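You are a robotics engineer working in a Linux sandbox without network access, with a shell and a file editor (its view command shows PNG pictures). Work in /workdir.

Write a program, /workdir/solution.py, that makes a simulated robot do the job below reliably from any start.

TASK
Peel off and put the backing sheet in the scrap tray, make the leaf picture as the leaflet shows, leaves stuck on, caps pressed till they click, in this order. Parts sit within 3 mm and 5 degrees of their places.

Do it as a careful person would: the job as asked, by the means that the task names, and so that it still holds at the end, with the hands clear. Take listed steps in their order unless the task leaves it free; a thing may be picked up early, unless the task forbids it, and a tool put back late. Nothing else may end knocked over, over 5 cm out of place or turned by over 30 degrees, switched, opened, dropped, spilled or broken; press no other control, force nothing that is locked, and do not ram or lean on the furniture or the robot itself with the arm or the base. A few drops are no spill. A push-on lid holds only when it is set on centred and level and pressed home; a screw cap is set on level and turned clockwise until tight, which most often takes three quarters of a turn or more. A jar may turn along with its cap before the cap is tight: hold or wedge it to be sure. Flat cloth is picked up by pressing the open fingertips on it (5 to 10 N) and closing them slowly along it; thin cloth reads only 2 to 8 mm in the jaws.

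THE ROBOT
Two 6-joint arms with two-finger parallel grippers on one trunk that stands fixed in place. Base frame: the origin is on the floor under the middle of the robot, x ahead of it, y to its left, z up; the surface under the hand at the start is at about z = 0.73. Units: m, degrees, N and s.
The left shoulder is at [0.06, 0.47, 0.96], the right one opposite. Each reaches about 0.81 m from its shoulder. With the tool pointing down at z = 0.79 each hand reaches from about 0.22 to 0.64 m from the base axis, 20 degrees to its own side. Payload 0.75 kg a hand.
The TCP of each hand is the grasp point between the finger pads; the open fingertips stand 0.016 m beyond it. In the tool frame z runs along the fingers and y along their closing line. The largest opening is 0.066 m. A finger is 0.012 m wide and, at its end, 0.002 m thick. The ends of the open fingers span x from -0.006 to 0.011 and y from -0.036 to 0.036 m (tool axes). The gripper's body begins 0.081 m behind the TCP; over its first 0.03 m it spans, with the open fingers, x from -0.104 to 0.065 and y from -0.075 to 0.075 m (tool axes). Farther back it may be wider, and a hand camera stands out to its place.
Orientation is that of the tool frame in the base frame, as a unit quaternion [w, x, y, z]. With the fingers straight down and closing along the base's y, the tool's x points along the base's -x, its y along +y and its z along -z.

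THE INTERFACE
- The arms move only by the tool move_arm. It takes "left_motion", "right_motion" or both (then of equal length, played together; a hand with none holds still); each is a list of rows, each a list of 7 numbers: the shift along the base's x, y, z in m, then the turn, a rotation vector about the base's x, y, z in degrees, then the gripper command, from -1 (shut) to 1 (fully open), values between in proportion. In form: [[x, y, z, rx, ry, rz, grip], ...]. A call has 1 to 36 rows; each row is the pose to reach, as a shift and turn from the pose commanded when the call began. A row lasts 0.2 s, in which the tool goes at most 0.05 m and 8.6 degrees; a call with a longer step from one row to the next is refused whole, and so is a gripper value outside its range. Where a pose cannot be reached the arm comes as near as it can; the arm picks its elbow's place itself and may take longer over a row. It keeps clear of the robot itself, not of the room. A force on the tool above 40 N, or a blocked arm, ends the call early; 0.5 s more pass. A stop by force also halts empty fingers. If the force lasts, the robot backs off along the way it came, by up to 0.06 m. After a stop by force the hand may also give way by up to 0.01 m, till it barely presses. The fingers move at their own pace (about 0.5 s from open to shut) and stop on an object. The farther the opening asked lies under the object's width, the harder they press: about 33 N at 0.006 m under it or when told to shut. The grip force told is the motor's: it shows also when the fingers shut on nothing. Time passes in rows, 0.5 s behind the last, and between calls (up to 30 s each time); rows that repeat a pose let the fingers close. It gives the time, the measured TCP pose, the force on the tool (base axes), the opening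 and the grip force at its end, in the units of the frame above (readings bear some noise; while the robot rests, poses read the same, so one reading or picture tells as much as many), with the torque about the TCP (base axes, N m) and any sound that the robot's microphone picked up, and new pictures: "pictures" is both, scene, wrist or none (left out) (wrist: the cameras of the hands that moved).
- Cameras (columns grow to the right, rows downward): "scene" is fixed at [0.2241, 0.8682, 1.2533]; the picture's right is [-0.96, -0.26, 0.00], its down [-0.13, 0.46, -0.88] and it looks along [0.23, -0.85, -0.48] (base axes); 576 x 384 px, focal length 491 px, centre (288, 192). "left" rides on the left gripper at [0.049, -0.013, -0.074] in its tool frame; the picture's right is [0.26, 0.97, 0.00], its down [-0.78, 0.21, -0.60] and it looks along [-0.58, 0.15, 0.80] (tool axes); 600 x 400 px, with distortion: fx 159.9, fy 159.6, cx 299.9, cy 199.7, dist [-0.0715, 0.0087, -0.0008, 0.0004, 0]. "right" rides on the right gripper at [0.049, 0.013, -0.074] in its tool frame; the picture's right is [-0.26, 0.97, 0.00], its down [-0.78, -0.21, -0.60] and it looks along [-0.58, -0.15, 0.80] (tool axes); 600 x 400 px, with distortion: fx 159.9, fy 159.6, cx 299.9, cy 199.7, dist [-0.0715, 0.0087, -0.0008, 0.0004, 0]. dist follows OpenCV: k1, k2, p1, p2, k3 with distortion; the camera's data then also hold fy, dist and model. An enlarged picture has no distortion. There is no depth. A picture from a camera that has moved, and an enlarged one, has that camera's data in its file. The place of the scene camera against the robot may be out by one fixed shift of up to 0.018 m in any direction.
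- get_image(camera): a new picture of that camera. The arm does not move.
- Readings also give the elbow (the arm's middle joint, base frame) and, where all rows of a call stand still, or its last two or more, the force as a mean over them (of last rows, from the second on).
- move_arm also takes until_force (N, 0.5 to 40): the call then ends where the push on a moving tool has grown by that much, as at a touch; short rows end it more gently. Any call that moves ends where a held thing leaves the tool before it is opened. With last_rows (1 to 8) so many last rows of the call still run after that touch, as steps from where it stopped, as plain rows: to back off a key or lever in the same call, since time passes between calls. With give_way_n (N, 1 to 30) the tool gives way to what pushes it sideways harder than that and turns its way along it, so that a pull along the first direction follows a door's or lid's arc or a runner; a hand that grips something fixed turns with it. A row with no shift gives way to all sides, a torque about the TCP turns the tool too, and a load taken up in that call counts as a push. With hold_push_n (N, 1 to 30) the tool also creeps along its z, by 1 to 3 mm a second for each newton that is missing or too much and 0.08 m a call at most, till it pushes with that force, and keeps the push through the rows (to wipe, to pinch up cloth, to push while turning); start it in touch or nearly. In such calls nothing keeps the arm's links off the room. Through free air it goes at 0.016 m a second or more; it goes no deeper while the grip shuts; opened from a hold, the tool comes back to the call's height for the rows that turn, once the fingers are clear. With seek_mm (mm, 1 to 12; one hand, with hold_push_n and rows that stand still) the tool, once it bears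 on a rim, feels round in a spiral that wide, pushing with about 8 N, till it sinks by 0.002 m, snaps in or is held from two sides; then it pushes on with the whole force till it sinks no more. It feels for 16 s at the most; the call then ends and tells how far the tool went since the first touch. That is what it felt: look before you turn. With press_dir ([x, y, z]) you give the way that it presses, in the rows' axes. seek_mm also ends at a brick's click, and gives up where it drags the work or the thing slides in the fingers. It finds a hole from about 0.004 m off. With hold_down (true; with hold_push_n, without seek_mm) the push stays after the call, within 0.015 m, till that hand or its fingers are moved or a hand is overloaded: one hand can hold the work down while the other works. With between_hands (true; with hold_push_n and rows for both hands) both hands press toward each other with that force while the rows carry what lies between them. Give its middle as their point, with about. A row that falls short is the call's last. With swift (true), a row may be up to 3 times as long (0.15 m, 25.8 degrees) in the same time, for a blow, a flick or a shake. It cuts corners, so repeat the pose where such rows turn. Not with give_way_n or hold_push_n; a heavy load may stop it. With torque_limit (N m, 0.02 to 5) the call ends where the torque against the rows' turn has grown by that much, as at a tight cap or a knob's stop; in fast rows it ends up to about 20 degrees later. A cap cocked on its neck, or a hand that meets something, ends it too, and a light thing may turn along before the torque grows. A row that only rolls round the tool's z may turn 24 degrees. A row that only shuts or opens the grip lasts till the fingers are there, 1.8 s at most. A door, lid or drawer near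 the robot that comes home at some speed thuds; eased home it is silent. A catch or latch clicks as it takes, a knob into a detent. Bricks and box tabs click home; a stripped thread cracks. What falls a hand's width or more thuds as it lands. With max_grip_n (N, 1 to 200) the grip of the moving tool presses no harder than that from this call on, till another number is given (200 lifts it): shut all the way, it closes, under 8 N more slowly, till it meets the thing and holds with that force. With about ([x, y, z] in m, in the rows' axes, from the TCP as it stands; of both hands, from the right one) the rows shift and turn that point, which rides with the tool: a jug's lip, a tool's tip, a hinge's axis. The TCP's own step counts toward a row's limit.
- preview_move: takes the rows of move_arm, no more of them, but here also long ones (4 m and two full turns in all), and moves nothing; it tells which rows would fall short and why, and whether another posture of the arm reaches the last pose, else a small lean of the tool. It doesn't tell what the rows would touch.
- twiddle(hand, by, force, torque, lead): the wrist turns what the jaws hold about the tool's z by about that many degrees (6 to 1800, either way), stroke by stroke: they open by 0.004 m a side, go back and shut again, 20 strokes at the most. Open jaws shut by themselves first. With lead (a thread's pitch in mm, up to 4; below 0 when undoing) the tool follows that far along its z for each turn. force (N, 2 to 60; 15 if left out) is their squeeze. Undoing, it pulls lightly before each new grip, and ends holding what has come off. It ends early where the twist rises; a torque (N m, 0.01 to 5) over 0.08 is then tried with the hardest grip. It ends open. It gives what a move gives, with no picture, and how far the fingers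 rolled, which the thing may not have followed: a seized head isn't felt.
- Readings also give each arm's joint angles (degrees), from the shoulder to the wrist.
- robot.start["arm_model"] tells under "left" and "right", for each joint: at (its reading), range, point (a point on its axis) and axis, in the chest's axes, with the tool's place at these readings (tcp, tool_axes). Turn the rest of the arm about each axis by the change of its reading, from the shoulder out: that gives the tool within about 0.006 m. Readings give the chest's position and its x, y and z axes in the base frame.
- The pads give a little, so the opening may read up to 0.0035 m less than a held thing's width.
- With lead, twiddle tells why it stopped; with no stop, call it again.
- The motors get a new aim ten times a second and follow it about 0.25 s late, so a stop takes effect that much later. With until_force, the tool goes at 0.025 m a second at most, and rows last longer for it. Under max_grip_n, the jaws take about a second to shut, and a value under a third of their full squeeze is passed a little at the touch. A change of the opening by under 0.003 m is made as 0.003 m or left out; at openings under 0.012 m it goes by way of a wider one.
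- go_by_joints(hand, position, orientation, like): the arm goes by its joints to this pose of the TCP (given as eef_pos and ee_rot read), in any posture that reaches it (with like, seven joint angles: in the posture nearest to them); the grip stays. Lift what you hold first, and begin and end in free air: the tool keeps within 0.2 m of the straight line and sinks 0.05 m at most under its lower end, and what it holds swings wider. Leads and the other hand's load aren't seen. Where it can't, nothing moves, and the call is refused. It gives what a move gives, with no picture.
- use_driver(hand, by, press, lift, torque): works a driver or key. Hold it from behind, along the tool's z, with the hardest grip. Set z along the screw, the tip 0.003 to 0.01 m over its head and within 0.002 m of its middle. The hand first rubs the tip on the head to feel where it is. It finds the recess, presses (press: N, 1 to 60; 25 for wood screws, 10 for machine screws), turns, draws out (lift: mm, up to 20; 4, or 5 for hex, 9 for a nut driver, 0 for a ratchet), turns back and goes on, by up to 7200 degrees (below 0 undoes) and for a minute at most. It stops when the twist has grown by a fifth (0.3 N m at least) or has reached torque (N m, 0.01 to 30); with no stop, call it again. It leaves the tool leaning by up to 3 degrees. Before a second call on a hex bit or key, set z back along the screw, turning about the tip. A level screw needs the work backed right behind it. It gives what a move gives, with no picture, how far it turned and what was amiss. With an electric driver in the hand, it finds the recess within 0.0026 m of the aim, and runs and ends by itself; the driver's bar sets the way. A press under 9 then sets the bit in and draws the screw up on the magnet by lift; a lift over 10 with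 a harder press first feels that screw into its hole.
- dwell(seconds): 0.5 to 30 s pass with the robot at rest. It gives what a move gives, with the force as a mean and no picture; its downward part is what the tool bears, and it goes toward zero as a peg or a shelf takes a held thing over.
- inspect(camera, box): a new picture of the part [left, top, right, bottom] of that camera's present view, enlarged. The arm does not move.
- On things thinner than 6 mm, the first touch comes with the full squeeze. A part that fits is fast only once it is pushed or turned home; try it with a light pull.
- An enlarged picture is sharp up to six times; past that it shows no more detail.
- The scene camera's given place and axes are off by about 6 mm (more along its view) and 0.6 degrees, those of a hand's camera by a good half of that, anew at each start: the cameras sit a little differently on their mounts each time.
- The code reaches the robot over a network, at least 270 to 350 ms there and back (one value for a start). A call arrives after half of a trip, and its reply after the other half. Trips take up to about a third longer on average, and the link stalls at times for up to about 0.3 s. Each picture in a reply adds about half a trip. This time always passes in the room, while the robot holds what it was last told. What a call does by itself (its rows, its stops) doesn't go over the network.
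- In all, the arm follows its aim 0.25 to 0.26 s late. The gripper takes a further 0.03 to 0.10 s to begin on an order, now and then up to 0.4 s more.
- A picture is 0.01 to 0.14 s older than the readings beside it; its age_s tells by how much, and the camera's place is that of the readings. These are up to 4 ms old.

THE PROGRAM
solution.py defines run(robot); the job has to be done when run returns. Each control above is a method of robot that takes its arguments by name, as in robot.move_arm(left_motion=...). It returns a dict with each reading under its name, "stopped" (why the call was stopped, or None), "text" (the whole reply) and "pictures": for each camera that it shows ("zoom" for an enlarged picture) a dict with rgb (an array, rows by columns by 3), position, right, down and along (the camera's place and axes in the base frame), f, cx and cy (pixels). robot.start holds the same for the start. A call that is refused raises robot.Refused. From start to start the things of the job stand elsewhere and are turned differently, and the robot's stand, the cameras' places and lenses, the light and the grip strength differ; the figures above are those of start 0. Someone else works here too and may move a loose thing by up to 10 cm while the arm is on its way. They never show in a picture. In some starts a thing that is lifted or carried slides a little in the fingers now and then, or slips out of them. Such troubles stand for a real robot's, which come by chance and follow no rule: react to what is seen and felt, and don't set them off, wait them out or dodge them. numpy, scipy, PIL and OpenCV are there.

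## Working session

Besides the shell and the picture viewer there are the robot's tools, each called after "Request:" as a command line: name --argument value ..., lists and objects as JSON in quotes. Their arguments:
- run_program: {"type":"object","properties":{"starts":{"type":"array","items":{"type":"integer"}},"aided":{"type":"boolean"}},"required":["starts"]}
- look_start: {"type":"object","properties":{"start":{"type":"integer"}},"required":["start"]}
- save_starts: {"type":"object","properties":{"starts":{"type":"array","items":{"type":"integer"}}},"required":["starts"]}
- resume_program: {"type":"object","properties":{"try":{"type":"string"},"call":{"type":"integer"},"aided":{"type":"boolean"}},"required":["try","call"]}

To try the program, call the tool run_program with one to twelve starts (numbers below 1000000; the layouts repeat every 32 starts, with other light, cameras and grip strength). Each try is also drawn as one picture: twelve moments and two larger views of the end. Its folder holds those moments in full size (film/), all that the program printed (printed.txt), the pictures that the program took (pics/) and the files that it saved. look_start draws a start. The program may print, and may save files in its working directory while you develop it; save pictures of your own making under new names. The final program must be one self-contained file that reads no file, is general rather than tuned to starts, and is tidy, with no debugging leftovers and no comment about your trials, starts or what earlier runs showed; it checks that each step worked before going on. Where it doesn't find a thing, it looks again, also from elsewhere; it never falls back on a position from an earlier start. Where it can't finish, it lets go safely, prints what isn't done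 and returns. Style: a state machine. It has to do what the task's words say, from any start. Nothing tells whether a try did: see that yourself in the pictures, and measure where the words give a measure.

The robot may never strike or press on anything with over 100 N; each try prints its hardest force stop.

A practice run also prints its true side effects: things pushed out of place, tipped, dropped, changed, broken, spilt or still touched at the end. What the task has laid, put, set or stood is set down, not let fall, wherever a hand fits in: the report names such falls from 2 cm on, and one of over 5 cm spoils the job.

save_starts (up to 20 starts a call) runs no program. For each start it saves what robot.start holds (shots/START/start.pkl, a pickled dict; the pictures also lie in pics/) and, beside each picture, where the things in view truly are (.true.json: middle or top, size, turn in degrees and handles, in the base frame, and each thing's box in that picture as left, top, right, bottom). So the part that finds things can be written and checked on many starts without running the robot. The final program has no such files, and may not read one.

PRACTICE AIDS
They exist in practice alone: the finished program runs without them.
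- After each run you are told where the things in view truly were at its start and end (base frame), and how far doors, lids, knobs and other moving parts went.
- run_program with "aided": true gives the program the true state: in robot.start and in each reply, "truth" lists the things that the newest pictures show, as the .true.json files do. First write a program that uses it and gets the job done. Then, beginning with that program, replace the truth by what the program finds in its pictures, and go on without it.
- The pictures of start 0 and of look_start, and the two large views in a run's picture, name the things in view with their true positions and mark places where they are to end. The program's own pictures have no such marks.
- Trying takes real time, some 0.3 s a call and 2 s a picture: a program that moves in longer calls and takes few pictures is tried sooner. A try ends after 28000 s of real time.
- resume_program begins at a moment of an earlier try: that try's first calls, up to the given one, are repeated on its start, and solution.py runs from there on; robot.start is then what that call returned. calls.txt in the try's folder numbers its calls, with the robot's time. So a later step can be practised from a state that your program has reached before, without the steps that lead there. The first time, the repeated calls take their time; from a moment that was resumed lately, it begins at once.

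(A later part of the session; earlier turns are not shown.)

Request:
run_program --starts '[164,168,169,173,188,196,172,189,166,170,183,160]'

```text
start 164: the program ran to its end; ended at 1479 s after 1026 calls; force stops 0; side effects: none; picture: runs/047_start164/film.png
truly, at the start (base frame, m): backing sheet middle [0.51, 0.072, 0.761], turned -90.0 degrees; scrap tray top [0.51, -0.173, 0.743], turned -90.0 degrees; inked leaf middle [0.34, 0.117, 0.75], turned -102.0 degrees; inked leaf middle [0.34, 0.207, 0.75], turned -75.0 degrees; inked leaf middle [0.34, -0.063, 0.75], turned -82.0 degrees; inked leaf middle [0.34, 0.027, 0.75], turned -110.0 degrees; window frame middle [0.51, 0.322, 0.743], turned -88.0 degrees; corner cap middle [0.368, 0.451, 0.736], turned 170.0 degrees; corner cap middle [0.261, 0.036, 0.736], turned -138.0 degrees; corner cap middle [0.29, -0.169, 0.745], turned -153.0 degrees; corner cap middle [0.263, -0.034, 0.737], turned 96.0 degrees; picture work board middle [0.45, 0.072, 0.738], turned -90.0 degrees; scrap tray middle [0.51, -0.173, 0.749], turned -90.0 degrees; foil panel middle [0.51, 0.072, 0.751], turned -90.0 degrees
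truly, at the end (base frame, m): backing sheet middle [0.508, -0.174, 0.758], turned -90.0 degrees; scrap tray top [0.51, -0.173, 0.743], turned -90.0 degrees; inked leaf middle [0.55, 0.114, 0.749], turned -65.0 degrees; inked leaf middle [0.551, 0.031, 0.749], turned -115.0 degrees; inked leaf middle [0.468, 0.113, 0.749], turned -51.0 degrees; inked leaf middle [0.468, 0.032, 0.749], turned -124.0 degrees; window frame middle [0.51, 0.073, 0.75], turned -90.0 degrees; corner cap middle [0.592, 0.155, 0.76], turned -5.0 degrees; corner cap middle [0.426, 0.155, 0.76], turned -141.0 degrees; corner cap middle [0.593, -0.011, 0.76], turned -70.0 degrees; corner cap middle [0.427, -0.011, 0.76], turned -15.0 degrees; leaf pane middle [0.446, 0.558, 0.739], turned 0.0 degrees; leaf pane middle [0.444, 0.642, 0.739], turned -94.0 degrees; leaf pane middle [0.552, 0.546, 0.739], turned 144.0 degrees; scrap tray middle [0.51, -0.173, 0.749], turned -90.0 degrees; leaf pane middle [0.545, 0.624, 0.739], turned 38.0 degrees
Setback: the left arm was stopped: stopped in row 7 (left hand): the held thing left the tool; the commanded pose is now the measured one
The leaf picture is finished.

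start 168: the program ran to its end; ended at 1094 s after 747 calls; force stops 0; side effects: none; picture: runs/047_start168/film.png
truly, at the start (base frame, m): backing sheet middle [0.56, -0.028, 0.761], turned -90.0 degrees; scrap tray top [0.56, -0.273, 0.743], turned -90.0 degrees; inked leaf middle [0.39, 0.017, 0.75], turned -102.0 degrees; inked leaf middle [0.39, 0.107, 0.75], turned -75.0 degrees; inked leaf middle [0.39, -0.163, 0.75], turned -82.0 degrees; inked leaf middle [0.39, -0.073, 0.75], turned -110.0 degrees; window frame middle [0.56, 0.222, 0.743], turned -88.0 degrees; corner cap middle [0.381, 0.303, 0.745], turned -126.0 degrees; corner cap middle [0.437, 0.324, 0.745], turned -47.0 degrees; corner cap middle [0.406, -0.378, 0.745], turned 117.0 degrees; corner cap middle [0.33, 0.006, 0.745], turned -22.0 degrees; picture work board middle [0.5, -0.028, 0.738], turned -90.0 degrees; foil panel middle [0.56, -0.028, 0.751], turned -90.0 degrees
truly, at the end (base frame, m): backing sheet middle [0.559, -0.275, 0.758], turned -90.0 degrees; scrap tray top [0.56, -0.273, 0.743], turned -90.0 degrees; inked leaf middle [0.601, 0.013, 0.749], turned -64.0 degrees; inked leaf middle [0.6, -0.068, 0.749], turned -115.0 degrees; inked leaf middle [0.519, 0.014, 0.749], turned -50.0 degrees; inked leaf middle [0.52, -0.068, 0.749], turned -125.0 degrees; window frame middle [0.56, -0.027, 0.75], turned -90.0 degrees; corner cap middle [0.478, 0.056, 0.76], turned -116.0 degrees; corner cap middle [0.644, 0.056, 0.76], turned -142.0 degrees; corner cap middle [0.478, -0.11, 0.76], turned 154.0 degrees; corner cap middle [0.644, -0.11, 0.76], turned 32.0 degrees; leaf pane middle [0.496, 0.458, 0.739], turned 0.0 degrees; leaf pane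 middle [0.493, 0.542, 0.739], turned -94.0 degrees; scrap tray middle [0.56, -0.273, 0.749], turned -90.0 degrees; leaf pane middle [0.601, 0.447, 0.739], turned 144.0 degrees; leaf pane middle [0.595, 0.525, 0.739], turned 38.0 degrees
Setback: the purple leaf lies off its place
The leaf picture is finished.

start 169: the program ran to its end; ended at 1040 s after 711 calls; force stops 0; side effects: none; picture: runs/047_start169/film.png
truly, at the start (base frame, m): backing sheet middle [0.56, -0.028, 0.761], turned -90.0 degrees; scrap tray top [0.56, -0.273, 0.743], turned -90.0 degrees; inked leaf middle [0.39, 0.017, 0.75], turned -102.0 degrees; inked leaf middle [0.39, 0.107, 0.75], turned -75.0 degrees; inked leaf middle [0.39, -0.163, 0.75], turned -82.0 degrees; inked leaf middle [0.39, -0.073, 0.75], turned -110.0 degrees; window frame middle [0.56, 0.222, 0.743], turned -88.0 degrees; corner cap middle [0.358, 0.221, 0.745], turned -122.0 degrees; corner cap middle [0.311, 0.138, 0.736], turned 102.0 degrees; corner cap middle [0.385, -0.369, 0.745], turned 124.0 degrees; corner cap middle [0.342, -0.308, 0.745], turned 18.0 degrees; picture work board middle [0.5, -0.028, 0.738], turned -90.0 degrees; foil panel middle [0.56, -0.028, 0.751], turned -90.0 degrees; scrap tray middle [0.56, -0.273, 0.749], turned -90.0 degrees
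truly, at the end (base frame, m): backing sheet middle [0.559, -0.275, 0.758], turned -90.0 degrees; scrap tray top [0.56, -0.273, 0.743], turned -90.0 degrees; inked leaf middle [0.6, 0.014, 0.749], turned -65.0 degrees; inked leaf middle [0.6, -0.068, 0.749], turned -114.0 degrees; inked leaf middle [0.518, 0.013, 0.749], turned -49.0 degrees; inked leaf middle [0.518, -0.069, 0.749], turned -125.0 degrees; window frame middle [0.56, -0.028, 0.75], turned -90.0 degrees; corner cap middle [0.642, 0.056, 0.76], turned 158.0 degrees; corner cap middle [0.476, 0.055, 0.76], turned 62.0 degrees; corner cap middle [0.643, -0.11, 0.76], turned -127.0 degrees; corner cap middle [0.477, -0.111, 0.76], turned -13.0 degrees; scrap tray middle [0.56, -0.273, 0.749], turned -90.0 degrees
Setback: the panel doesn't show where it was
The leaf picture is finished.

start 173: the program ran to its end; ended at 1015 s after 740 calls; force stops 0; side effects: none; picture: runs/047_start173/film.png
truly, at the start (base frame, m): backing sheet middle [0.56, -0.028, 0.761], turned -90.0 degrees; scrap tray top [0.56, -0.273, 0.743], turned -90.0 degrees; inked leaf middle [0.39, 0.017, 0.75], turned -102.0 degrees; inked leaf middle [0.39, 0.107, 0.75], turned -75.0 degrees; inked leaf middle [0.39, -0.163, 0.75], turned -82.0 degrees; inked leaf middle [0.39, -0.073, 0.75], turned -110.0 degrees; window frame middle [0.56, 0.222, 0.743], turned -88.0 degrees; corner cap middle [0.315, 0.179, 0.736], turned -173.0 degrees; corner cap middle [0.388, 0.278, 0.745], turned 101.0 degrees; corner cap middle [0.431, -0.362, 0.745], turned -77.0 degrees; corner cap middle [0.335, -0.308, 0.745], turned 135.0 degrees; picture work board middle [0.5, -0.028, 0.738], turned -90.0 degrees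; foil panel middle [0.56, -0.028, 0.751], turned -90.0 degrees; scrap tray middle [0.56, -0.273, 0.749], turned -90.0 degrees
truly, at the end (base frame, m): backing sheet middle [0.56, -0.273, 0.758], turned -90.0 degrees; scrap tray top [0.56, -0.273, 0.743], turned -90.0 degrees; inked leaf middle [0.599, 0.012, 0.749], turned -65.0 degrees; inked leaf middle [0.599, -0.068, 0.749], turned -114.0 degrees; inked leaf middle [0.518, 0.013, 0.749], turned -50.0 degrees; inked leaf middle [0.518, -0.067, 0.749], turned -125.0 degrees; window frame middle [0.559, -0.028, 0.75], turned -90.0 degrees; corner cap middle [0.476, 0.055, 0.76], turned 148.0 degrees; corner cap middle [0.642, 0.056, 0.76], turned -8.0 degrees; corner cap middle [0.642, -0.11, 0.76], turned 32.0 degrees; corner cap middle [0.476, -0.111, 0.76], turned 136.0 degrees; scrap tray middle [0.56, -0.273, 0.749], turned -90.0 degrees
The leaf picture is finished.

start 188: the program ran to its end; ended at 970 s after 655 calls; force stops 0; side effects: none; picture: runs/047_start188/film.png
truly, at the start (base frame, m): backing sheet middle [0.46, -0.028, 0.761], turned -90.0 degrees; scrap tray top [0.46, -0.273, 0.743], turned -90.0 degrees; inked leaf middle [0.29, 0.017, 0.75], turned -102.0 degrees; inked leaf middle [0.29, 0.107, 0.75], turned -75.0 degrees; inked leaf middle [0.29, -0.163, 0.75], turned -82.0 degrees; inked leaf middle [0.29, -0.073, 0.75], turned -110.0 degrees; window frame middle [0.46, 0.222, 0.743], turned -88.0 degrees; corner cap middle [0.275, 0.188, 0.745], turned -144.0 degrees; corner cap middle [0.229, 0.309, 0.745], turned -47.0 degrees; corner cap middle [0.248, -0.301, 0.745], turned -91.0 degrees; corner cap middle [0.206, -0.113, 0.736], turned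 -60.0 degrees; scrap tray middle [0.46, -0.273, 0.749], turned -90.0 degrees; foil panel middle [0.46, -0.028, 0.751], turned -90.0 degrees; picture work board middle [0.4, -0.028, 0.738], turned -90.0 degrees; leaf picture leaflet middle [0.723, -0.006, 0.863], turned -83.0 degrees; leaf pane middle [0.396, 0.458, 0.739], turned 0.0 degrees
truly, at the end (base frame, m): backing sheet middle [0.457, -0.275, 0.758], turned -90.0 degrees; scrap tray top [0.46, -0.273, 0.743], turned -90.0 degrees; inked leaf middle [0.499, 0.012, 0.749], turned -65.0 degrees; inked leaf middle [0.499, -0.068, 0.749], turned -115.0 degrees; inked leaf middle [0.419, 0.014, 0.749], turned -50.0 degrees; inked leaf middle [0.418, -0.069, 0.749], turned -125.0 degrees; window frame middle [0.46, -0.027, 0.75], turned -90.0 degrees; corner cap middle [0.376, 0.055, 0.76], turned -156.0 degrees; corner cap middle [0.542, 0.055, 0.76], turned 22.0 degrees; corner cap middle [0.542, -0.111, 0.76], turned -132.0 degrees; corner cap middle [0.376, -0.111, 0.76], turned -167.0 degrees; leaf pane middle [0.396, 0.458, 0.739], turned 0.0 degrees; leaf pane middle [0.394, 0.542, 0.739], turned -94.0 degrees; leaf pane middle [0.502, 0.446, 0.739], turned 144.0 degrees; leaf pane middle [0.495, 0.524, 0.739], turned 38.0 degrees; scrap tray middle [0.46, -0.273, 0.749], turned -90.0 degrees
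The leaf picture is finished.

start 196: the program ran to its end; ended at 1109 s after 816 calls; force stops 0; side effects: none; picture: runs/047_start196/film.png
truly, at the start (base frame, m): backing sheet middle [0.51, 0.072, 0.761], turned -90.0 degrees; scrap tray top [0.51, -0.173, 0.743], turned -90.0 degrees; inked leaf middle [0.34, 0.117, 0.75], turned -102.0 degrees; inked leaf middle [0.34, 0.207, 0.75], turned -75.0 degrees; inked leaf middle [0.34, -0.063, 0.75], turned -82.0 degrees; inked leaf middle [0.34, 0.027, 0.75], turned -110.0 degrees; window frame middle [0.51, 0.322, 0.743], turned -88.0 degrees; corner cap middle [0.368, 0.451, 0.736], turned 170.0 degrees; corner cap middle [0.261, 0.036, 0.736], turned -138.0 degrees; corner cap middle [0.29, -0.169, 0.745], turned -153.0 degrees; corner cap middle [0.263, -0.034, 0.737], turned 96.0 degrees; scrap tray middle [0.51, -0.173, 0.749], turned -90.0 degrees; picture work board middle [0.45, 0.072, 0.738], turned -90.0 degrees; foil panel middle [0.51, 0.072, 0.751], turned -90.0 degrees
truly, at the end (base frame, m): backing sheet middle [0.508, -0.176, 0.758], turned -90.0 degrees; scrap tray top [0.51, -0.173, 0.743], turned -90.0 degrees; inked leaf middle [0.552, 0.112, 0.749], turned -65.0 degrees; inked leaf middle [0.55, 0.031, 0.749], turned -115.0 degrees; inked leaf middle [0.469, 0.113, 0.749], turned -50.0 degrees; inked leaf middle [0.468, 0.031, 0.749], turned -125.0 degrees; window frame middle [0.511, 0.071, 0.75], turned -90.0 degrees; corner cap middle [0.594, 0.154, 0.76], turned -18.0 degrees; corner cap middle [0.428, 0.155, 0.76], turned -141.0 degrees; corner cap middle [0.593, -0.012, 0.76], turned -67.0 degrees; corner cap middle [0.427, -0.011, 0.76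], turned -58.0 degrees; leaf pane middle [0.446, 0.558, 0.739], turned 0.0 degrees; leaf pane middle [0.444, 0.642, 0.739], turned -94.0 degrees; leaf pane middle [0.552, 0.546, 0.739], turned 144.0 degrees; scrap tray middle [0.51, -0.173, 0.749], turned -90.0 degrees; leaf pane middle [0.545, 0.624, 0.739], turned 38.0 degrees
Setback: the left hand doesn't get where it should
The leaf picture is finished.

start 172: the program ran to its end; ended at 978 s after 689 calls; force stops 0; side effects: none; picture: runs/047_start172/film.png
truly, at the start (base frame, m): backing sheet middle [0.46, 0.072, 0.761], turned -90.0 degrees; scrap tray top [0.46, -0.173, 0.743], turned -90.0 degrees; inked leaf middle [0.29, 0.117, 0.75], turned -102.0 degrees; inked leaf middle [0.29, 0.207, 0.75], turned -75.0 degrees; inked leaf middle [0.29, -0.063, 0.75], turned -82.0 degrees; inked leaf middle [0.29, 0.027, 0.75], turned -110.0 degrees; window frame middle [0.46, 0.322, 0.743], turned -88.0 degrees; corner cap middle [0.21, 0.247, 0.736], turned 37.0 degrees; corner cap middle [0.294, 0.398, 0.745], turned -142.0 degrees; corner cap middle [0.216, -0.24, 0.739], turned -33.0 degrees; corner cap middle [0.27, -0.2, 0.745], turned 33.0 degrees; picture work board middle [0.4, 0.072, 0.738], turned -90.0 degrees; foil panel middle [0.46, 0.072, 0.751], turned -90.0 degrees; scrap tray middle [0.46, -0.173, 0.749], turned -90.0 degrees; leaf picture leaflet middle [0.723, -0.012, 0.863], turned -88.0 degrees; leaf pane middle [0.396, 0.558, 0.739], turned 0.0 degrees
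truly, at the end (base frame, m): backing sheet middle [0.459, -0.172, 0.758], turned -89.0 degrees; scrap tray top [0.46, -0.173, 0.743], turned -90.0 degrees; inked leaf middle [0.501, 0.112, 0.749], turned -65.0 degrees; inked leaf middle [0.501, 0.03, 0.749], turned -115.0 degrees; inked leaf middle [0.419, 0.112, 0.749], turned -50.0 degrees; inked leaf middle [0.419, 0.029, 0.749], turned -125.0 degrees; window frame middle [0.46, 0.071, 0.75], turned -90.0 degrees; corner cap middle [0.543, 0.154, 0.76], turned 98.0 degrees; corner cap middle [0.377, 0.154, 0.76], turned -171.0 degrees; corner cap middle [0.543, -0.012, 0.76], turned 33.0 degrees; corner cap middle [0.377, -0.012, 0.76], turned 25.0 degrees; leaf pane middle [0.396, 0.558, 0.739], turned 0.0 degrees; leaf pane middle [0.394, 0.642, 0.739], turned -94.0 degrees; leaf pane middle [0.502, 0.546, 0.739], turned 144.0 degrees; leaf pane middle [0.495, 0.624, 0.739], turned 38.0 degrees; scrap tray middle [0.46, -0.173, 0.749], turned -90.0 degrees
Setback: the purple leaf lies off its place
The leaf picture is finished.

start 189: the program ran to its end; ended at 939 s after 669 calls; force stops 0; side effects: none; picture: runs/047_start189/film.png
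truly, at the start (base frame, m): backing sheet middle [0.46, -0.028, 0.761], turned -90.0 degrees; scrap tray top [0.46, -0.273, 0.743], turned -90.0 degrees; inked leaf middle [0.29, 0.017, 0.75], turned -102.0 degrees; inked leaf middle [0.29, 0.107, 0.75], turned -75.0 degrees; inked leaf middle [0.29, -0.163, 0.75], turned -82.0 degrees; inked leaf middle [0.29, -0.073, 0.75], turned -110.0 degrees; window frame middle [0.46, 0.222, 0.743], turned -88.0 degrees; corner cap middle [0.216, 0.108, 0.739], turned 63.0 degrees; corner cap middle [0.258, 0.312, 0.745], turned -150.0 degrees; corner cap middle [0.217, -0.178, 0.736], turned -45.0 degrees; corner cap middle [0.317, -0.305, 0.745], turned 83.0 degrees; picture work board middle [0.4, -0.028, 0.738], turned -90.0 degrees; foil panel middle [0.46, -0.028, 0.751], turned -90.0 degrees; scrap tray middle [0.46, -0.273, 0.749], turned -90.0 degrees; leaf pane middle [0.396, 0.458, 0.739], turned 0.0 degrees
truly, at the end (base frame, m): backing sheet middle [0.459, -0.273, 0.758], turned -90.0 degrees; scrap tray top [0.46, -0.273, 0.743], turned -90.0 degrees; inked leaf middle [0.501, 0.013, 0.749], turned -65.0 degrees; inked leaf middle [0.502, -0.07, 0.749], turned -115.0 degrees; inked leaf middle [0.419, 0.011, 0.749], turned -50.0 degrees; inked leaf middle [0.42, -0.069, 0.749], turned -125.0 degrees; window frame middle [0.461, -0.028, 0.75], turned -90.0 degrees; corner cap middle [0.544, 0.055, 0.76], turned 40.0 degrees; corner cap middle [0.378, 0.055, 0.76], turned -152.0 degrees; corner cap middle [0.544, -0.111, 0.76], turned -43.0 degrees; corner cap middle [0.378, -0.111, 0.76], turned 101.0 degrees; leaf pane middle [0.396, 0.458, 0.739], turned 0.0 degrees; leaf pane middle [0.394, 0.542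, 0.739], turned -94.0 degrees; scrap tray middle [0.46, -0.273, 0.749], turned -90.0 degrees; leaf pane middle [0.502, 0.446, 0.739], turned 144.0 degrees; leaf pane middle [0.495, 0.524, 0.739], turned 38.0 degrees
Setback: the right arm was stopped: stopped in row 5 (right hand): the held thing left the tool; the commanded pose is now the measured one
The leaf picture is finished.

start 166: the program ran to its end; ended at 1015 s after 720 calls; force stops 0; side effects: none; picture: runs/047_start166/film.png
truly, at the start (base frame, m): backing sheet middle [0.51, 0.022, 0.761], turned -90.0 degrees; scrap tray top [0.51, -0.223, 0.743], turned -90.0 degrees; inked leaf middle [0.34, 0.067, 0.75], turned -102.0 degrees; inked leaf middle [0.34, 0.157, 0.75], turned -75.0 degrees; inked leaf middle [0.34, -0.113, 0.75], turned -82.0 degrees; inked leaf middle [0.34, -0.023, 0.75], turned -110.0 degrees; window frame middle [0.51, 0.272, 0.743], turned -88.0 degrees; corner cap middle [0.334, 0.213, 0.745], turned -77.0 degrees; corner cap middle [0.261, 0.114, 0.737], turned 83.0 degrees; corner cap middle [0.262, -0.044, 0.736], turned 180.0 degrees; corner cap middle [0.287, -0.221, 0.745], turned 76.0 degrees; picture work board middle [0.45, 0.022, 0.738], turned -90.0 degrees; scrap tray middle [0.51, -0.223, 0.749], turned -90.0 degrees; foil panel middle [0.51, 0.022, 0.751], turned -90.0 degrees
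truly, at the end (base frame, m): backing sheet middle [0.511, -0.225, 0.758], turned -90.0 degrees; scrap tray top [0.51, -0.223, 0.743], turned -90.0 degrees; inked leaf middle [0.551, 0.063, 0.749], turned -65.0 degrees; inked leaf middle [0.55, -0.018, 0.749], turned -115.0 degrees; inked leaf middle [0.469, 0.063, 0.749], turned -51.0 degrees; inked leaf middle [0.469, -0.018, 0.749], turned -125.0 degrees; window frame middle [0.51, 0.023, 0.75], turned -90.0 degrees; corner cap middle [0.428, 0.106, 0.76], turned -74.0 degrees; corner cap middle [0.594, 0.105, 0.76], turned 22.0 degrees; corner cap middle [0.594, -0.061, 0.76], turned 83.0 degrees; corner cap middle [0.428, -0.06, 0.76], turned 8.0 degrees; leaf pane middle [0.446, 0.508, 0.739], turned 0.0 degrees; leaf pane middle [0.444, 0.592, 0.739], turned -94.0 degrees; leaf pane middle [0.552, 0.496, 0.739], turned 144.0 degrees; leaf pane middle [0.545, 0.574, 0.739], turned 38.0 degrees; scrap tray middle [0.51, -0.223, 0.749], turned -90.0 degrees
The leaf picture is finished.

start 170: the program ran to its end; ended at 1144 s after 790 calls; force stops 0; side effects: none; picture: runs/047_start170/film.png
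truly, at the start (base frame, m): backing sheet middle [0.61, 0.072, 0.761], turned -90.0 degrees; scrap tray top [0.61, -0.173, 0.743], turned -90.0 degrees; inked leaf middle [0.44, 0.117, 0.75], turned -102.0 degrees; inked leaf middle [0.44, 0.207, 0.75], turned -75.0 degrees; inked leaf middle [0.44, -0.063, 0.75], turned -82.0 degrees; inked leaf middle [0.44, 0.027, 0.75], turned -110.0 degrees; window frame middle [0.62, 0.332, 0.743], turned -177.0 degrees; corner cap middle [0.452, 0.389, 0.745], turned 22.0 degrees; corner cap middle [0.36, 0.102, 0.736], turned -4.0 degrees; corner cap middle [0.391, -0.247, 0.745], turned -68.0 degrees; corner cap middle [0.45, -0.157, 0.745], turned -111.0 degrees; picture work board middle [0.55, 0.072, 0.738], turned -90.0 degrees; foil panel middle [0.61, 0.072, 0.751], turned -90.0 degrees; scrap tray middle [0.61, -0.173, 0.749], turned -90.0 degrees
truly, at the end (base frame, m): backing sheet middle [0.609, -0.176, 0.758], turned -90.0 degrees; scrap tray top [0.61, -0.173, 0.743], turned -90.0 degrees; inked leaf middle [0.65, 0.114, 0.749], turned -65.0 degrees; inked leaf middle [0.65, 0.033, 0.749], turned -114.0 degrees; inked leaf middle [0.569, 0.113, 0.749], turned -50.0 degrees; inked leaf middle [0.57, 0.032, 0.749], turned -125.0 degrees; window frame middle [0.61, 0.072, 0.75], turned -180.0 degrees; corner cap middle [0.694, -0.01, 0.76], turned -89.0 degrees; corner cap middle [0.527, 0.155, 0.76], turned -23.0 degrees; corner cap middle [0.693, 0.156, 0.76], turned -53.0 degrees; corner cap middle [0.528, -0.011, 0.76], turned -10.0 degrees; leaf pane middle [0.546, 0.558, 0.739], turned 0.0 degrees; leaf pane middle [0.544, 0.642, 0.739], turned -94.0 degrees
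The leaf picture is finished.

start 183: the program ran to its end; ended at 984 s after 710 calls; force stops 0; side effects: none; picture: runs/047_start183/film.png
truly, at the start (base frame, m): backing sheet middle [0.51, 0.022, 0.761], turned -90.0 degrees; scrap tray top [0.491, -0.224, 0.743], turned -180.0 degrees; inked leaf middle [0.34, 0.067, 0.75], turned -102.0 degrees; inked leaf middle [0.34, 0.157, 0.75], turned -75.0 degrees; inked leaf middle [0.34, -0.113, 0.75], turned -82.0 degrees; inked leaf middle [0.34, -0.023, 0.75], turned -110.0 degrees; window frame middle [0.51, 0.272, 0.743], turned -88.0 degrees; corner cap middle [0.26, -0.018, 0.737], turned 85.0 degrees; corner cap middle [0.306, 0.393, 0.736], turned -175.0 degrees; corner cap middle [0.334, -0.348, 0.736], turned 83.0 degrees; corner cap middle [0.363, -0.286, 0.745], turned -91.0 degrees; picture work board middle [0.45, 0.022, 0.738], turned -90.0 degrees; scrap tray middle [0.491, -0.224, 0.749], turned -180.0 degrees; foil panel middle [0.51, 0.022, 0.751], turned -90.0 degrees
truly, at the end (base frame, m): backing sheet middle [0.489, -0.225, 0.758], turned -90.0 degrees; scrap tray top [0.491, -0.224, 0.743], turned -180.0 degrees; inked leaf middle [0.551, 0.063, 0.749], turned -65.0 degrees; inked leaf middle [0.552, -0.018, 0.749], turned -115.0 degrees; inked leaf middle [0.469, 0.062, 0.749], turned -50.0 degrees; inked leaf middle [0.469, -0.018, 0.749], turned -125.0 degrees; window frame middle [0.511, 0.022, 0.75], turned -90.0 degrees; corner cap middle [0.427, 0.104, 0.76], turned 77.0 degrees; corner cap middle [0.593, 0.105, 0.76], turned -115.0 degrees; corner cap middle [0.594, -0.061, 0.76], turned 33.0 degrees; corner cap middle [0.428, -0.062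, 0.76], turned -69.0 degrees; leaf pane middle [0.446, 0.508, 0.739], turned 0.0 degrees; leaf pane middle [0.444, 0.592, 0.739], turned -94.0 degrees; leaf pane middle [0.552, 0.496, 0.739], turned 144.0 degrees; scrap tray middle [0.491, -0.224, 0.749], turned -180.0 degrees; leaf pane middle [0.545, 0.574, 0.739], turned 38.0 degrees
truly, parts that move: card mailer right inner wall turns from 90 (shut) to 0 (open) degrees: 0 at the start, 0 to 0 on the way, 0 at the end
Setback: the frame isn't under the fingers
The leaf picture is finished.

start 160: the program ran to its end; ended at 1219 s after 864 calls; force stops 0; side effects: none; picture: runs/047_start160/film.png
truly, at the start (base frame, m): backing sheet middle [0.56, 0.072, 0.761], turned -90.0 degrees; scrap tray top [0.56, -0.173, 0.743], turned -90.0 degrees; inked leaf middle [0.39, 0.117, 0.75], turned -102.0 degrees; inked leaf middle [0.39, 0.207, 0.75], turned -75.0 degrees; inked leaf middle [0.39, -0.063, 0.75], turned -82.0 degrees; inked leaf middle [0.39, 0.027, 0.75], turned -110.0 degrees; window frame middle [0.56, 0.322, 0.743], turned -88.0 degrees; corner cap middle [0.423, 0.286, 0.745], turned -113.0 degrees; corner cap middle [0.312, 0.375, 0.736], turned 9.0 degrees; corner cap middle [0.39, -0.188, 0.745], turned -23.0 degrees; corner cap middle [0.334, -0.277, 0.745], turned 160.0 degrees; leaf pane middle [0.496, 0.558, 0.739], turned 0.0 degrees; picture work board middle [0.5, 0.072, 0.738], turned -90.0 degrees; foil panel middle [0.56, 0.072, 0.751], turned -90.0 degrees; leaf pane middle [0.601, 0.547, 0.739], turned 144.0 degrees; scrap tray middle [0.56, -0.173, 0.749], turned -90.0 degrees
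truly, at the end (base frame, m): backing sheet middle [0.561, -0.174, 0.758], turned -90.0 degrees; scrap tray top [0.56, -0.173, 0.743], turned -90.0 degrees; inked leaf middle [0.599, 0.112, 0.749], turned -65.0 degrees; inked leaf middle [0.599, 0.03, 0.749], turned -115.0 degrees; inked leaf middle [0.518, 0.112, 0.749], turned -50.0 degrees; inked leaf middle [0.518, 0.031, 0.749], turned -125.0 degrees; window frame middle [0.559, 0.072, 0.75], turned -90.0 degrees; corner cap middle [0.642, 0.154, 0.76], turned -176.0 degrees; corner cap middle [0.476, 0.154, 0.76], turned -13.0 degrees; corner cap middle [0.476, -0.012, 0.76], turned 43.0 degrees; corner cap middle [0.642, -0.012, 0.76], turned -153.0 degrees; leaf pane middle [0.496, 0.558, 0.739], turned 0.0 degrees; leaf pane middle [0.493, 0.642, 0.739], turned -94.0 degrees; leaf pane middle [0.601, 0.547, 0.739], turned 144.0 degrees; scrap tray middle [0.56, -0.173, 0.749], turned -90.0 degrees
Setback: the left arm was stopped: stopped in row 6 (left hand): the held thing left the tool; the commanded pose is now the measured one
Setback: the green leaf isn't where it was
Setback: the left hand doesn't get where it should
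Setback: no hand can take the green leaf where it should go
Setback: the left hand doesn't get where it should
Setback: no hand can take the green leaf where it should go
Setback: the left hand doesn't get where it should
The leaf picture is finished.
```

```bash
cd /workdir; cat lg.sh; grep -n '!!' runs/047_start160/out.txt; a=$(grep -n '!!' runs/047_start160/out.txt | head -1 | cut -d: -f1); sed -n "$((a-12)),$((a+150))p" runs/047_start160/out.txt | grep -v nudge | cut -c1-220
```

```text
#!/bin/bash
grep -v -E " look |nofind" runs/$1/out.txt | cut -c1-${2:-190}
72:!! Setback: the left arm was stopped: stopped in row 6 (left hand): the held thing left the tool; the commanded pose is now the measured one
84:!! Setback: the green leaf isn't where it was
95:!! Setback: the left hand doesn't get where it should
99:!! Setback: no hand can take the green leaf where it should go
128:!! Setback: the left hand doesn't get where it should
132:!! Setback: no hand can take the green leaf where it should go
329:!! Setback: the left hand doesn't get where it should
352:!! The leaf picture is finished.
    placed red leaf 0.14 [-0.4 -0.   0.1]
     press 12 [ 1.7 -0.7  1.  -0.2 -0.4  0.2] [2.4, -0.9, 15.1]
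      look 42 l [-0.2  0.3 -0.   0.1  0.2  0.1] mat0.98/52 pan0.90/104 pin0.81/18 fra0.80/154 red0.69/180 
    placed red leaf 0.11 [-0.3  0.   0.1]
LAY_LEAF c137 t203.0 
  REACH_FOR c137 t203.0 green leaf left cost 0.58 tilt 30>30 head 29>-13 to [ 3. -4. 12.] y-26 l0
      look 44 l [-0.   0.1  0.1 -0.2 -0.2 -0.1] pan0.79/90 fra0.80/226 gre0.68/190 
    find green leaf 0.70/100 [-170.  135.   13.] y15 l0 0.6s
      look 46 l [ 0.1 -0.5 -0.1 -0.2 -0.  -0. ] pan0.72/59 fra0.82/241 gre0.68/179 
      look 48 l [ 0.   0.6 -0.2  0.1  0.   0.1] pan0.67/49 fra0.77/219 gre0.65/178 
    picked gap 0.0563 [-0.1 -0.3 -0.6  0.3 -0.3  0.1]
   REPLY 152 228.1 ['stopped in row 6 (left hand): the held thing left the tool; the commanded pose is now the measured one']
!! Setback: the left arm was stopped: stopped in row 6 (left hand): the held thing left the tool; the commanded pose is now the measured one
  BACK_OFF c152 t228.1 
LAY_LEAF c154 t231.1 
      look 50 l [ 0.4  0.1  0.6  0.1  0.1 -0.2] mat0.95/81 pan0.84/243 ora0.68/58 pur0.62/151 fra0.86/546 cap0.83/47 scr0.77/34 red0.66/96 
      nofind green leaf  2.3s
      look 52 l [-1.3  0.9 -0.5  0.3  0.3 -0.2] mat0.93/88 pan0.83/238 ora0.57/109 pur0.68/123 fra0.89/508 cap0.83/45 scr0.77/69 red0.62/83 
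      nofind green leaf  2.9s
      look 54 l [ 1.2 -0.6  0.6 -0.1 -0.3  0.3] mat0.91/49 pan0.86/260 fra0.88/303 red0.62/101 
    find green leaf 0.78/94 [-135.   94.    8.] y-6 l20 5.4s
  REACH_FOR c163 t249.6 green leaf left cost 0.14 tilt 13>-6 head 7>76 to [-162.  264.    5.] y63 l0
      look 56 l [-0.7  0.6 -0.3  0.1  0.1 -0.1] mat0.88/44 pan0.87/133 fra0.85/120 cap0.92/27 red0.66/39 gre0.42/203 
      nofind green leaf  4.0s
!! Setback: the green leaf isn't where it was
  BACK_OFF c166 t257.3 
LAY_LEAF c167 t261.3 
      look 58 l [-0.1 -0.3 -0.1 -0.  -0.1 -0.1] mat0.96/41 pan0.84/198 ora0.59/90 pur0.66/123 fra0.88/511 cap0.82/42 scr0.74/27 red0.60/52 
      nofind green leaf  2.6s
      look 60 l [-0.5  0.3  0.4  0.  -0.  -0. ] mat0.92/66 pan0.80/203 ora0.62/97 pur0.67/110 fra0.90/464 cap0.86/39 red0.54/40 
    find green leaf 0.59/105 [-134.   94.   11.] y-7 l16 7.7s
  REACH_FOR c174 t271.0 green leaf left cost 0.22 tilt -3>-18 head 6>76 to [-162.  264.    5.] y63 l0
      look 62 l [ 0.6  0.2 -0.6 -0.1  0.   0.5] mat0.97/39 pan0.70/137 pur0.60/35 fra0.86/139 cap0.86/36 red0.69/51 gre0.35/201 
    find green leaf 0.46/64 [-132.   94.    5.] y-6 l0 1.0s
      look 64 l [ 0.5  0.4  0.1  0.  -0.1 -0. ] mat0.96/28 pan0.76/149 pur0.50/27 fra0.86/143 red0.69/66 gre0.47/123 
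!! Setback: the left hand doesn't get where it should
  BACK_OFF c187 t294.1 
LAY_LEAF c188 t296.3 
  REACH_FOR c188 t296.3 green leaf left cost 17.83 tilt 0>0 head -61>46 to [-162.  297.    5.] y103 l0
!! Setback: no hand can take the green leaf where it should go
  BACK_OFF c188 t296.3 
SURVEY c189 t298.2 
      look 66 r [ 1.9 -0.3  4.9  0.5 -0.2  0.1] mat0.74/171 pan0.63/253 bac0.65/111 red0.49/51 
    find scrap tray 0.98/92 [   1. -244.   19.] y-0 l0 0.3s
    find frame 0.73/144 [  4. 255.   7.] y2 l0 1.1s
      look 68 r [-0.5  1.   0.3  0.   0.2  0.1] mat0.93/79 pan0.80/155 bac0.79/83 scr0.87/131 fra0.76/144 
      nofind green leaf  5.1s
    find orange leaf 0.59/101 [-170. -135.   13.] y8 l0 6.2s
    find purple leaf 0.69/93 [-169.  -45.   13.] y-20 l0 2.4s
      nofind cap  0.1s
      look 70 r [-0.9 -0.1 -2.5 -0.2  0.4  0.6] mat0.92/33 bac0.64/119 scr0.75/140 ora0.55/113 pur0.54/68 
      nofind green leaf  12.5s
    find cap 0.90/53 [-170. -260.    5.] y3 l0 6.0s
    find cap 0.64/49 [-226. -349.    5.] y3 l0 3.4s
      nofind cap  1.4s
      look 72 l [ 1.  -0.7  0.5  0.3  0.  -0.2] mat0.90/150 pan0.85/287 bac0.80/77 red0.62/118 scr0.59/94 fra0.89/302 ora0.60/58 pur0.62/53 
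      look 74 l [-0.3  1.8 -0.4  0.2 -0.2 -0.2] mat0.88/48 pan0.83/164 red0.79/28 scr0.71/32 fra0.89/427 ora0.48/34 pur0.65/77 
    find green leaf 0.56/107 [-134.   93.   12.] y-9 l13 8.8s
    find cap 0.96/53 [-137.  214.    5.] y3 l0 3.1s
      nofind cap  0.1s
      look 76 l [-0.1  0.5 -0.1 -0.   0.   0.1] pan0.91/72 fra0.91/308 ora0.58/32 pur0.74/51 gre0.48/74 
    find cap 0.68/48 [-248.  303.   -4.] y3 l0 8.0s
PEEL c221 t351.0 
LAY_LEAF c221 t351.0 
  REACH_FOR c221 t351.0 green leaf left cost 0.44 tilt 16>0 head 5>96 to [-162.  264.    5.] y83 l0
      look 78 l [-0.2 -0.6 -0.1 -0.1 -0.  -0.1] mat0.84/40 pan0.85/126 red0.69/40 fra0.82/102 gre0.33/209 cap0.85/43 
    find green leaf 0.44/60 [-132.   92.    5.] y-8 l0 1.4s
      look 80 l [ 0.4 -0.2 -0.2  0.1 -0.1 -0. ] mat0.91/29 pan0.71/141 red0.66/47 fra0.84/108 gre0.40/129 
!! Setback: the left hand doesn't get where it should
  BACK_OFF c235 t374.1 
LAY_LEAF c236 t376.3 
  REACH_FOR c236 t376.3 green leaf left cost 16.57 tilt 42>42 head 6>116 to [-162.  264.    5.] y103 l0
!! Setback: no hand can take the green leaf where it should go
  BACK_OFF c236 t376.3 
LAY_LEAF c237 t378.2 
      look 82 l [ 0.   0.6 -0.2  0.  -0.1 -0.1] mat0.91/48 pan0.82/193 red0.64/58 scr0.76/26 fra0.88/512 ora0.59/109 pur0.64/128 cap0.82/41 
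      nofind green leaf  6.8s
      look 84 l [-0.3 -0.1  0.2 -0.   0.  -0.1] mat0.90/71 pan0.79/200 red0.56/40 fra0.90/470 ora0.67/97 pur0.68/113 cap0.85/38 
    find green leaf 0.60/105 [-134.   92.   10.] y-10 l15 7.8s
  REACH_FOR c244 t388.7 green leaf left cost 0.50 tilt -3>-18 head 3>76 to [-162.  264.    5.] y63 l0
      look 86 l [ 0.9 -0.  -0.9 -0.  -0.2  0.1] mat0.97/40 pan0.89/129 red0.70/47 fra0.87/131 pur0.62/38 cap0.85/44 gre0.47/203 
    find green leaf 0.47/109 [-132.   92.    5.] y-9 l15 0.7s
      look 88 l [-0.1 -0.1  0.   0.   0.   0.1] mat0.94/37 pan0.87/117 red0.67/47 fra0.84/115 pur0.58/29 gre0.31/194 
      SLOW settle
        start [ 0.1  1.  -2.8  0.4 -0.2  0.1] joints [-37.6  41.4  86.5  -6.   51.5 -36.6]
      look 90 l [ 0.5 -0.2  0.5  0.  -0.2 -0.4] mat0.90/32 pan0.42/100 pin0.79/23 red0.07/48 fra0.81/93 gre0.32/202 
      SLOW settle
        start [-1.6  1.7 -2.4 -0.7  0.4  0.3] joints [-38.1  41.9  85.6  -4.6  52.1 -37.6]
    picked gap 0.0563 [ 0.3  2.8  2.6  1.1 -0.5 -0.1]
      look 92 l [ 0.8  0.2 -0.2 -0.1 -0.5  0.2] fra0.84/111 cap0.75/41 gre0.59/98 H[ 2.5 -3.  -3.9 -1.1 -1.4 -2.6]
      look 94 l [ 0.5  0.  -0.7 -0.2 -0.2 -0.1] fra0.85/58 cap0.79/33 gre0.57/98 H[ 2.6 -3.  -3.8 -1.  -1.4 -2.5]
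      look 96 l [ 0.5  0.1  0.3  0.1 -0.1  0.4] fra0.83/121 cap0.82/80 
    find green leaf 0.58/109 [-162.  264.    5.] y63 l0 1.5s
  REACH_FOR c310 t472.8 green leaf left cost 0.57 tilt 36>36 head 76>-14 to [ 5. -7. 12.] y-27 l0
      look 98 l [ 0.7 -0.8  0.2 -0.3 -0.3  0. ] fra0.78/149 cap0.70/66 cap0.86/42 gre0.68/188 
    find green leaf 0.72/98 [-162.  265.    5.] y63 l0 1.1s
      look 100 l [ 0.1 -0.5 -0.5 -0.3 -0.1 -0.1] fra0.79/78 cap0.63/51 cap0.60/27 gre0.63/178 
      look 102 l [-0.1  0.  -0.2 -0.1 -0.  -0. ] fra0.84/41 cap0.67/71 gre0.57/168 
    picked gap 0.0563 [-0.1  0.1 -0.5 -0.2 -0.2 -0.4]
      look 104 l [-0.8 -0.9 -1.   0.4  0.2 -0.2] mat0.74/53 pan0.76/86 red0.58/72 scr0.07/27 fra0.84/124 gre0.59/78 H[ 0.  -0.2 -0.1 -0.4 -0.2 -0.3]
      look 106 l [-0.4  0.  -0.4  0.   0.1  0. ] mat0.87/79 pan0.68/75 red0.61/78 fra0.81/103 gre0.59/78 H[ 0.1 -0.2 -0.3 -0.6 -0.  -0.2]
      look 108 l [-0.8  0.7 -1.2  0.1  0.3  0. ] mat0.94/66 pan0.85/114 pin0.66/35 red0.60/71 fra0.82/125 gre0.65/183 
    placed green leaf 0.14 [ 0.2 -0.4 -0.2]
     press 12 [ 1.2 -0.3  1.2 -0.3 -0.5 -0. ] [-3.5, 3.5, 17.4]
      look 110 l [-0.2  0.4 -0.1  0.1  0.   0.1] mat0.95/63 pan0.82/118 pin0.66/35 red0.62/74 scr0.11/27 fra0.86/137 gre0.64/181 
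    placed green leaf 0.13 [ 0.2 -0.3 -0.2]
LAY_LEAF c363 t543.7 
  REACH_FOR c363 t543.7 orange leaf left cost 0.31 tilt 30>30 head -39>-9 to [-75.  79.  12.] y38 l0
      look 112 l [-0.8  0.5 -0.8 -0.   0.2 -0. ] mat0.49/43 pan0.86/88 bac0.80/54 red0.49/47 scr0.72/87 ora0.72/194 pur0.67/112 gre0.64/28 
    find orange leaf 0.71/104 [-169. -136.   13.] y8 l0 2.7s
      look 114 l [ 0.3  0.7 -0.9  0.1 -0.   0. ] pan0.70/49 bac0.78/53 red0.46/42 scr0.56/119 pur0.55/77 ora0.69/183 
      look 116 l [-0.5 -0.2 -0.1  0.   0.1 -0. ] pan0.75/27 bac0.80/38 red0.34/38 scr0.67/89 pur0.55/61 ora0.73/179 
    picked gap 0.0518 [-0.4 -0.4 -0.1 -0.1  0.1 -0.3]
      look 118 l [-0.1  0.3 -0.2 -0.2  0.1  0. ] mat0.98/84 pan0.92/155 red0.71/74 fra0.79/207 ora0.50/82 H[-0.1  0.5 -0.4 -0.1 -0.2 -0.2]
      look 120 l [-0.6  1.  -1.5  0.4  0.2 -0. ] mat0.96/43 pan0.86/131 red0.53/126 fra0.82/131 ora0.65/81 H[-0.   0.5 -0.6  0.1 -0.3 -0.3]
      look 122 l [ 0.2  0.1  0.6 -0.  -0.1  0.1] mat0.97/47 pan0.93/120 red0.65/44 fra0.78/176 ora0.69/186 
    placed orange leaf 0.19 [ 0.5  0.2 -0.2]
     press 12 [-0.1 -0.8  1.2 -0.2  0.1 -0.3] [-7.1, 5.6, 17.7]
      look 124 l [ 0.2  0.2  0.1  0.1 -0.1 -0. ] mat0.98/52 pan0.91/125 red0.69/43 fra0.79/186 ora0.68/195 
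    placed orange leaf 0.20 [ 0.6  0.2 -0.1]
LAY_LEAF c413 t611.7 
  REACH_FOR c413 t611.7 purple leaf left cost 0.12 tilt 12>12 head -19>-36 to [-78.  -4.  12.] y-37 l0
      look 126 l [0.1 0.8 0.4 0.3 0.1 0.1] mat0.90/67 pan0.82/128 scr0.81/39 fra0.77/117 pur0.76/177 gre0.77/38 
    find purple leaf 0.78/96 [-169.  -45.   13.] y-20 l0 1.6s
      look 128 l [ 0.3 -0.1  0.1  0.  -0.1 -0. ] mat0.89/76 pan0.84/97 pin0.69/13 scr0.79/39 fra0.79/85 gre0.65/37 pur0.73/181 
      look 130 l [-0.1 -0.  -0.4  0.1  0.1  0.1] mat0.89/68 pan0.78/82 scr0.72/40 fra0.85/60 gre0.62/34 pur0.73/183 
    picked gap 0.049 [-1.3 -0.5 -0.5  0.  -0.4  0.4]
      look 132 l [-0.7 -0.5  0.8 -0.   0.1 -0.7] mat0.95/59 pan0.89/138 pin0.44/26 red0.58/30 fra0.83/140 gre0.69/69 ora0.71/110 pur0.63/83 H[ 0.6  0.5  0.1 -0.3 -0.1 -0.2]
      look 134 l [-0.5  0.5 -0.2  0.2  0.1 -0. ] mat0.95/50 pan0.88/128 pin0.46/35 fra0.81/96 gre0.74/49 ora0.72/94 pur0.60/83 H[ 0.8  0.6  0.2  0.  -0.   0.1]
      look 136 l [-0.1  0.1  0.6  0.   0.  -0.1] mat0.96/61 pan0.89/142 pin0.51/33 red0.56/27 scr0.84/32 fra0.83/132 gre0.78/52 ora0.78/98 pur0.58/183 
    placed purple leaf 0.09 [0.2 0.2 0. ]
     press 12 [-0.2 -0.   1.1  0.2 -0.  -0.2] [-7.8, 7.7, 17.5]
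      look 138 l [-0.1  0.3  0.2  0.1 -0.1  0. ] mat0.96/65 pan0.90/146 pin0.49/34 red0.58/28 scr0.89/32 fra0.82/138 gre0.77/54 ora0.73/102 pur0.60/182 
    placed purple leaf 0.11 [0.2 0.2 0.1]
LAY_LEAF c464 t680.2 
LAY_FRAME c464 t680.2 
  REACH_FOR c464 t680.2 frame left cost 0.11 tilt 12>12 head -1>-5 to [-35.  36.  14.] y-2 l0
      look 140 l [ 1.   0.8  0.2  0.  -0.2  0.5] pan0.82/64 red0.51/118 fra0.82/523 
    find frame 0.82/264 [  0. 250.   7.] y2 l0 0.5s
```

```bash
cd /workdir; cat vv.py; python vv.py 047_start160 54,56,60,62,86,88
```

```text
import sys
from lab import *
run=sorted(glob.glob('runs/'+sys.argv[1]))[0]; R=records(run)
idx=eval('np.r_[%s]'%sys.argv[2])
sheet([drawn(loadview(R[i]),'h' in sys.argv[3:],'n' not in sys.argv[3:]) for i in idx if i<len(R)],3 if len(idx) not in (2,4) else 2,scale=.75 if len(idx)>6 else 1)
```

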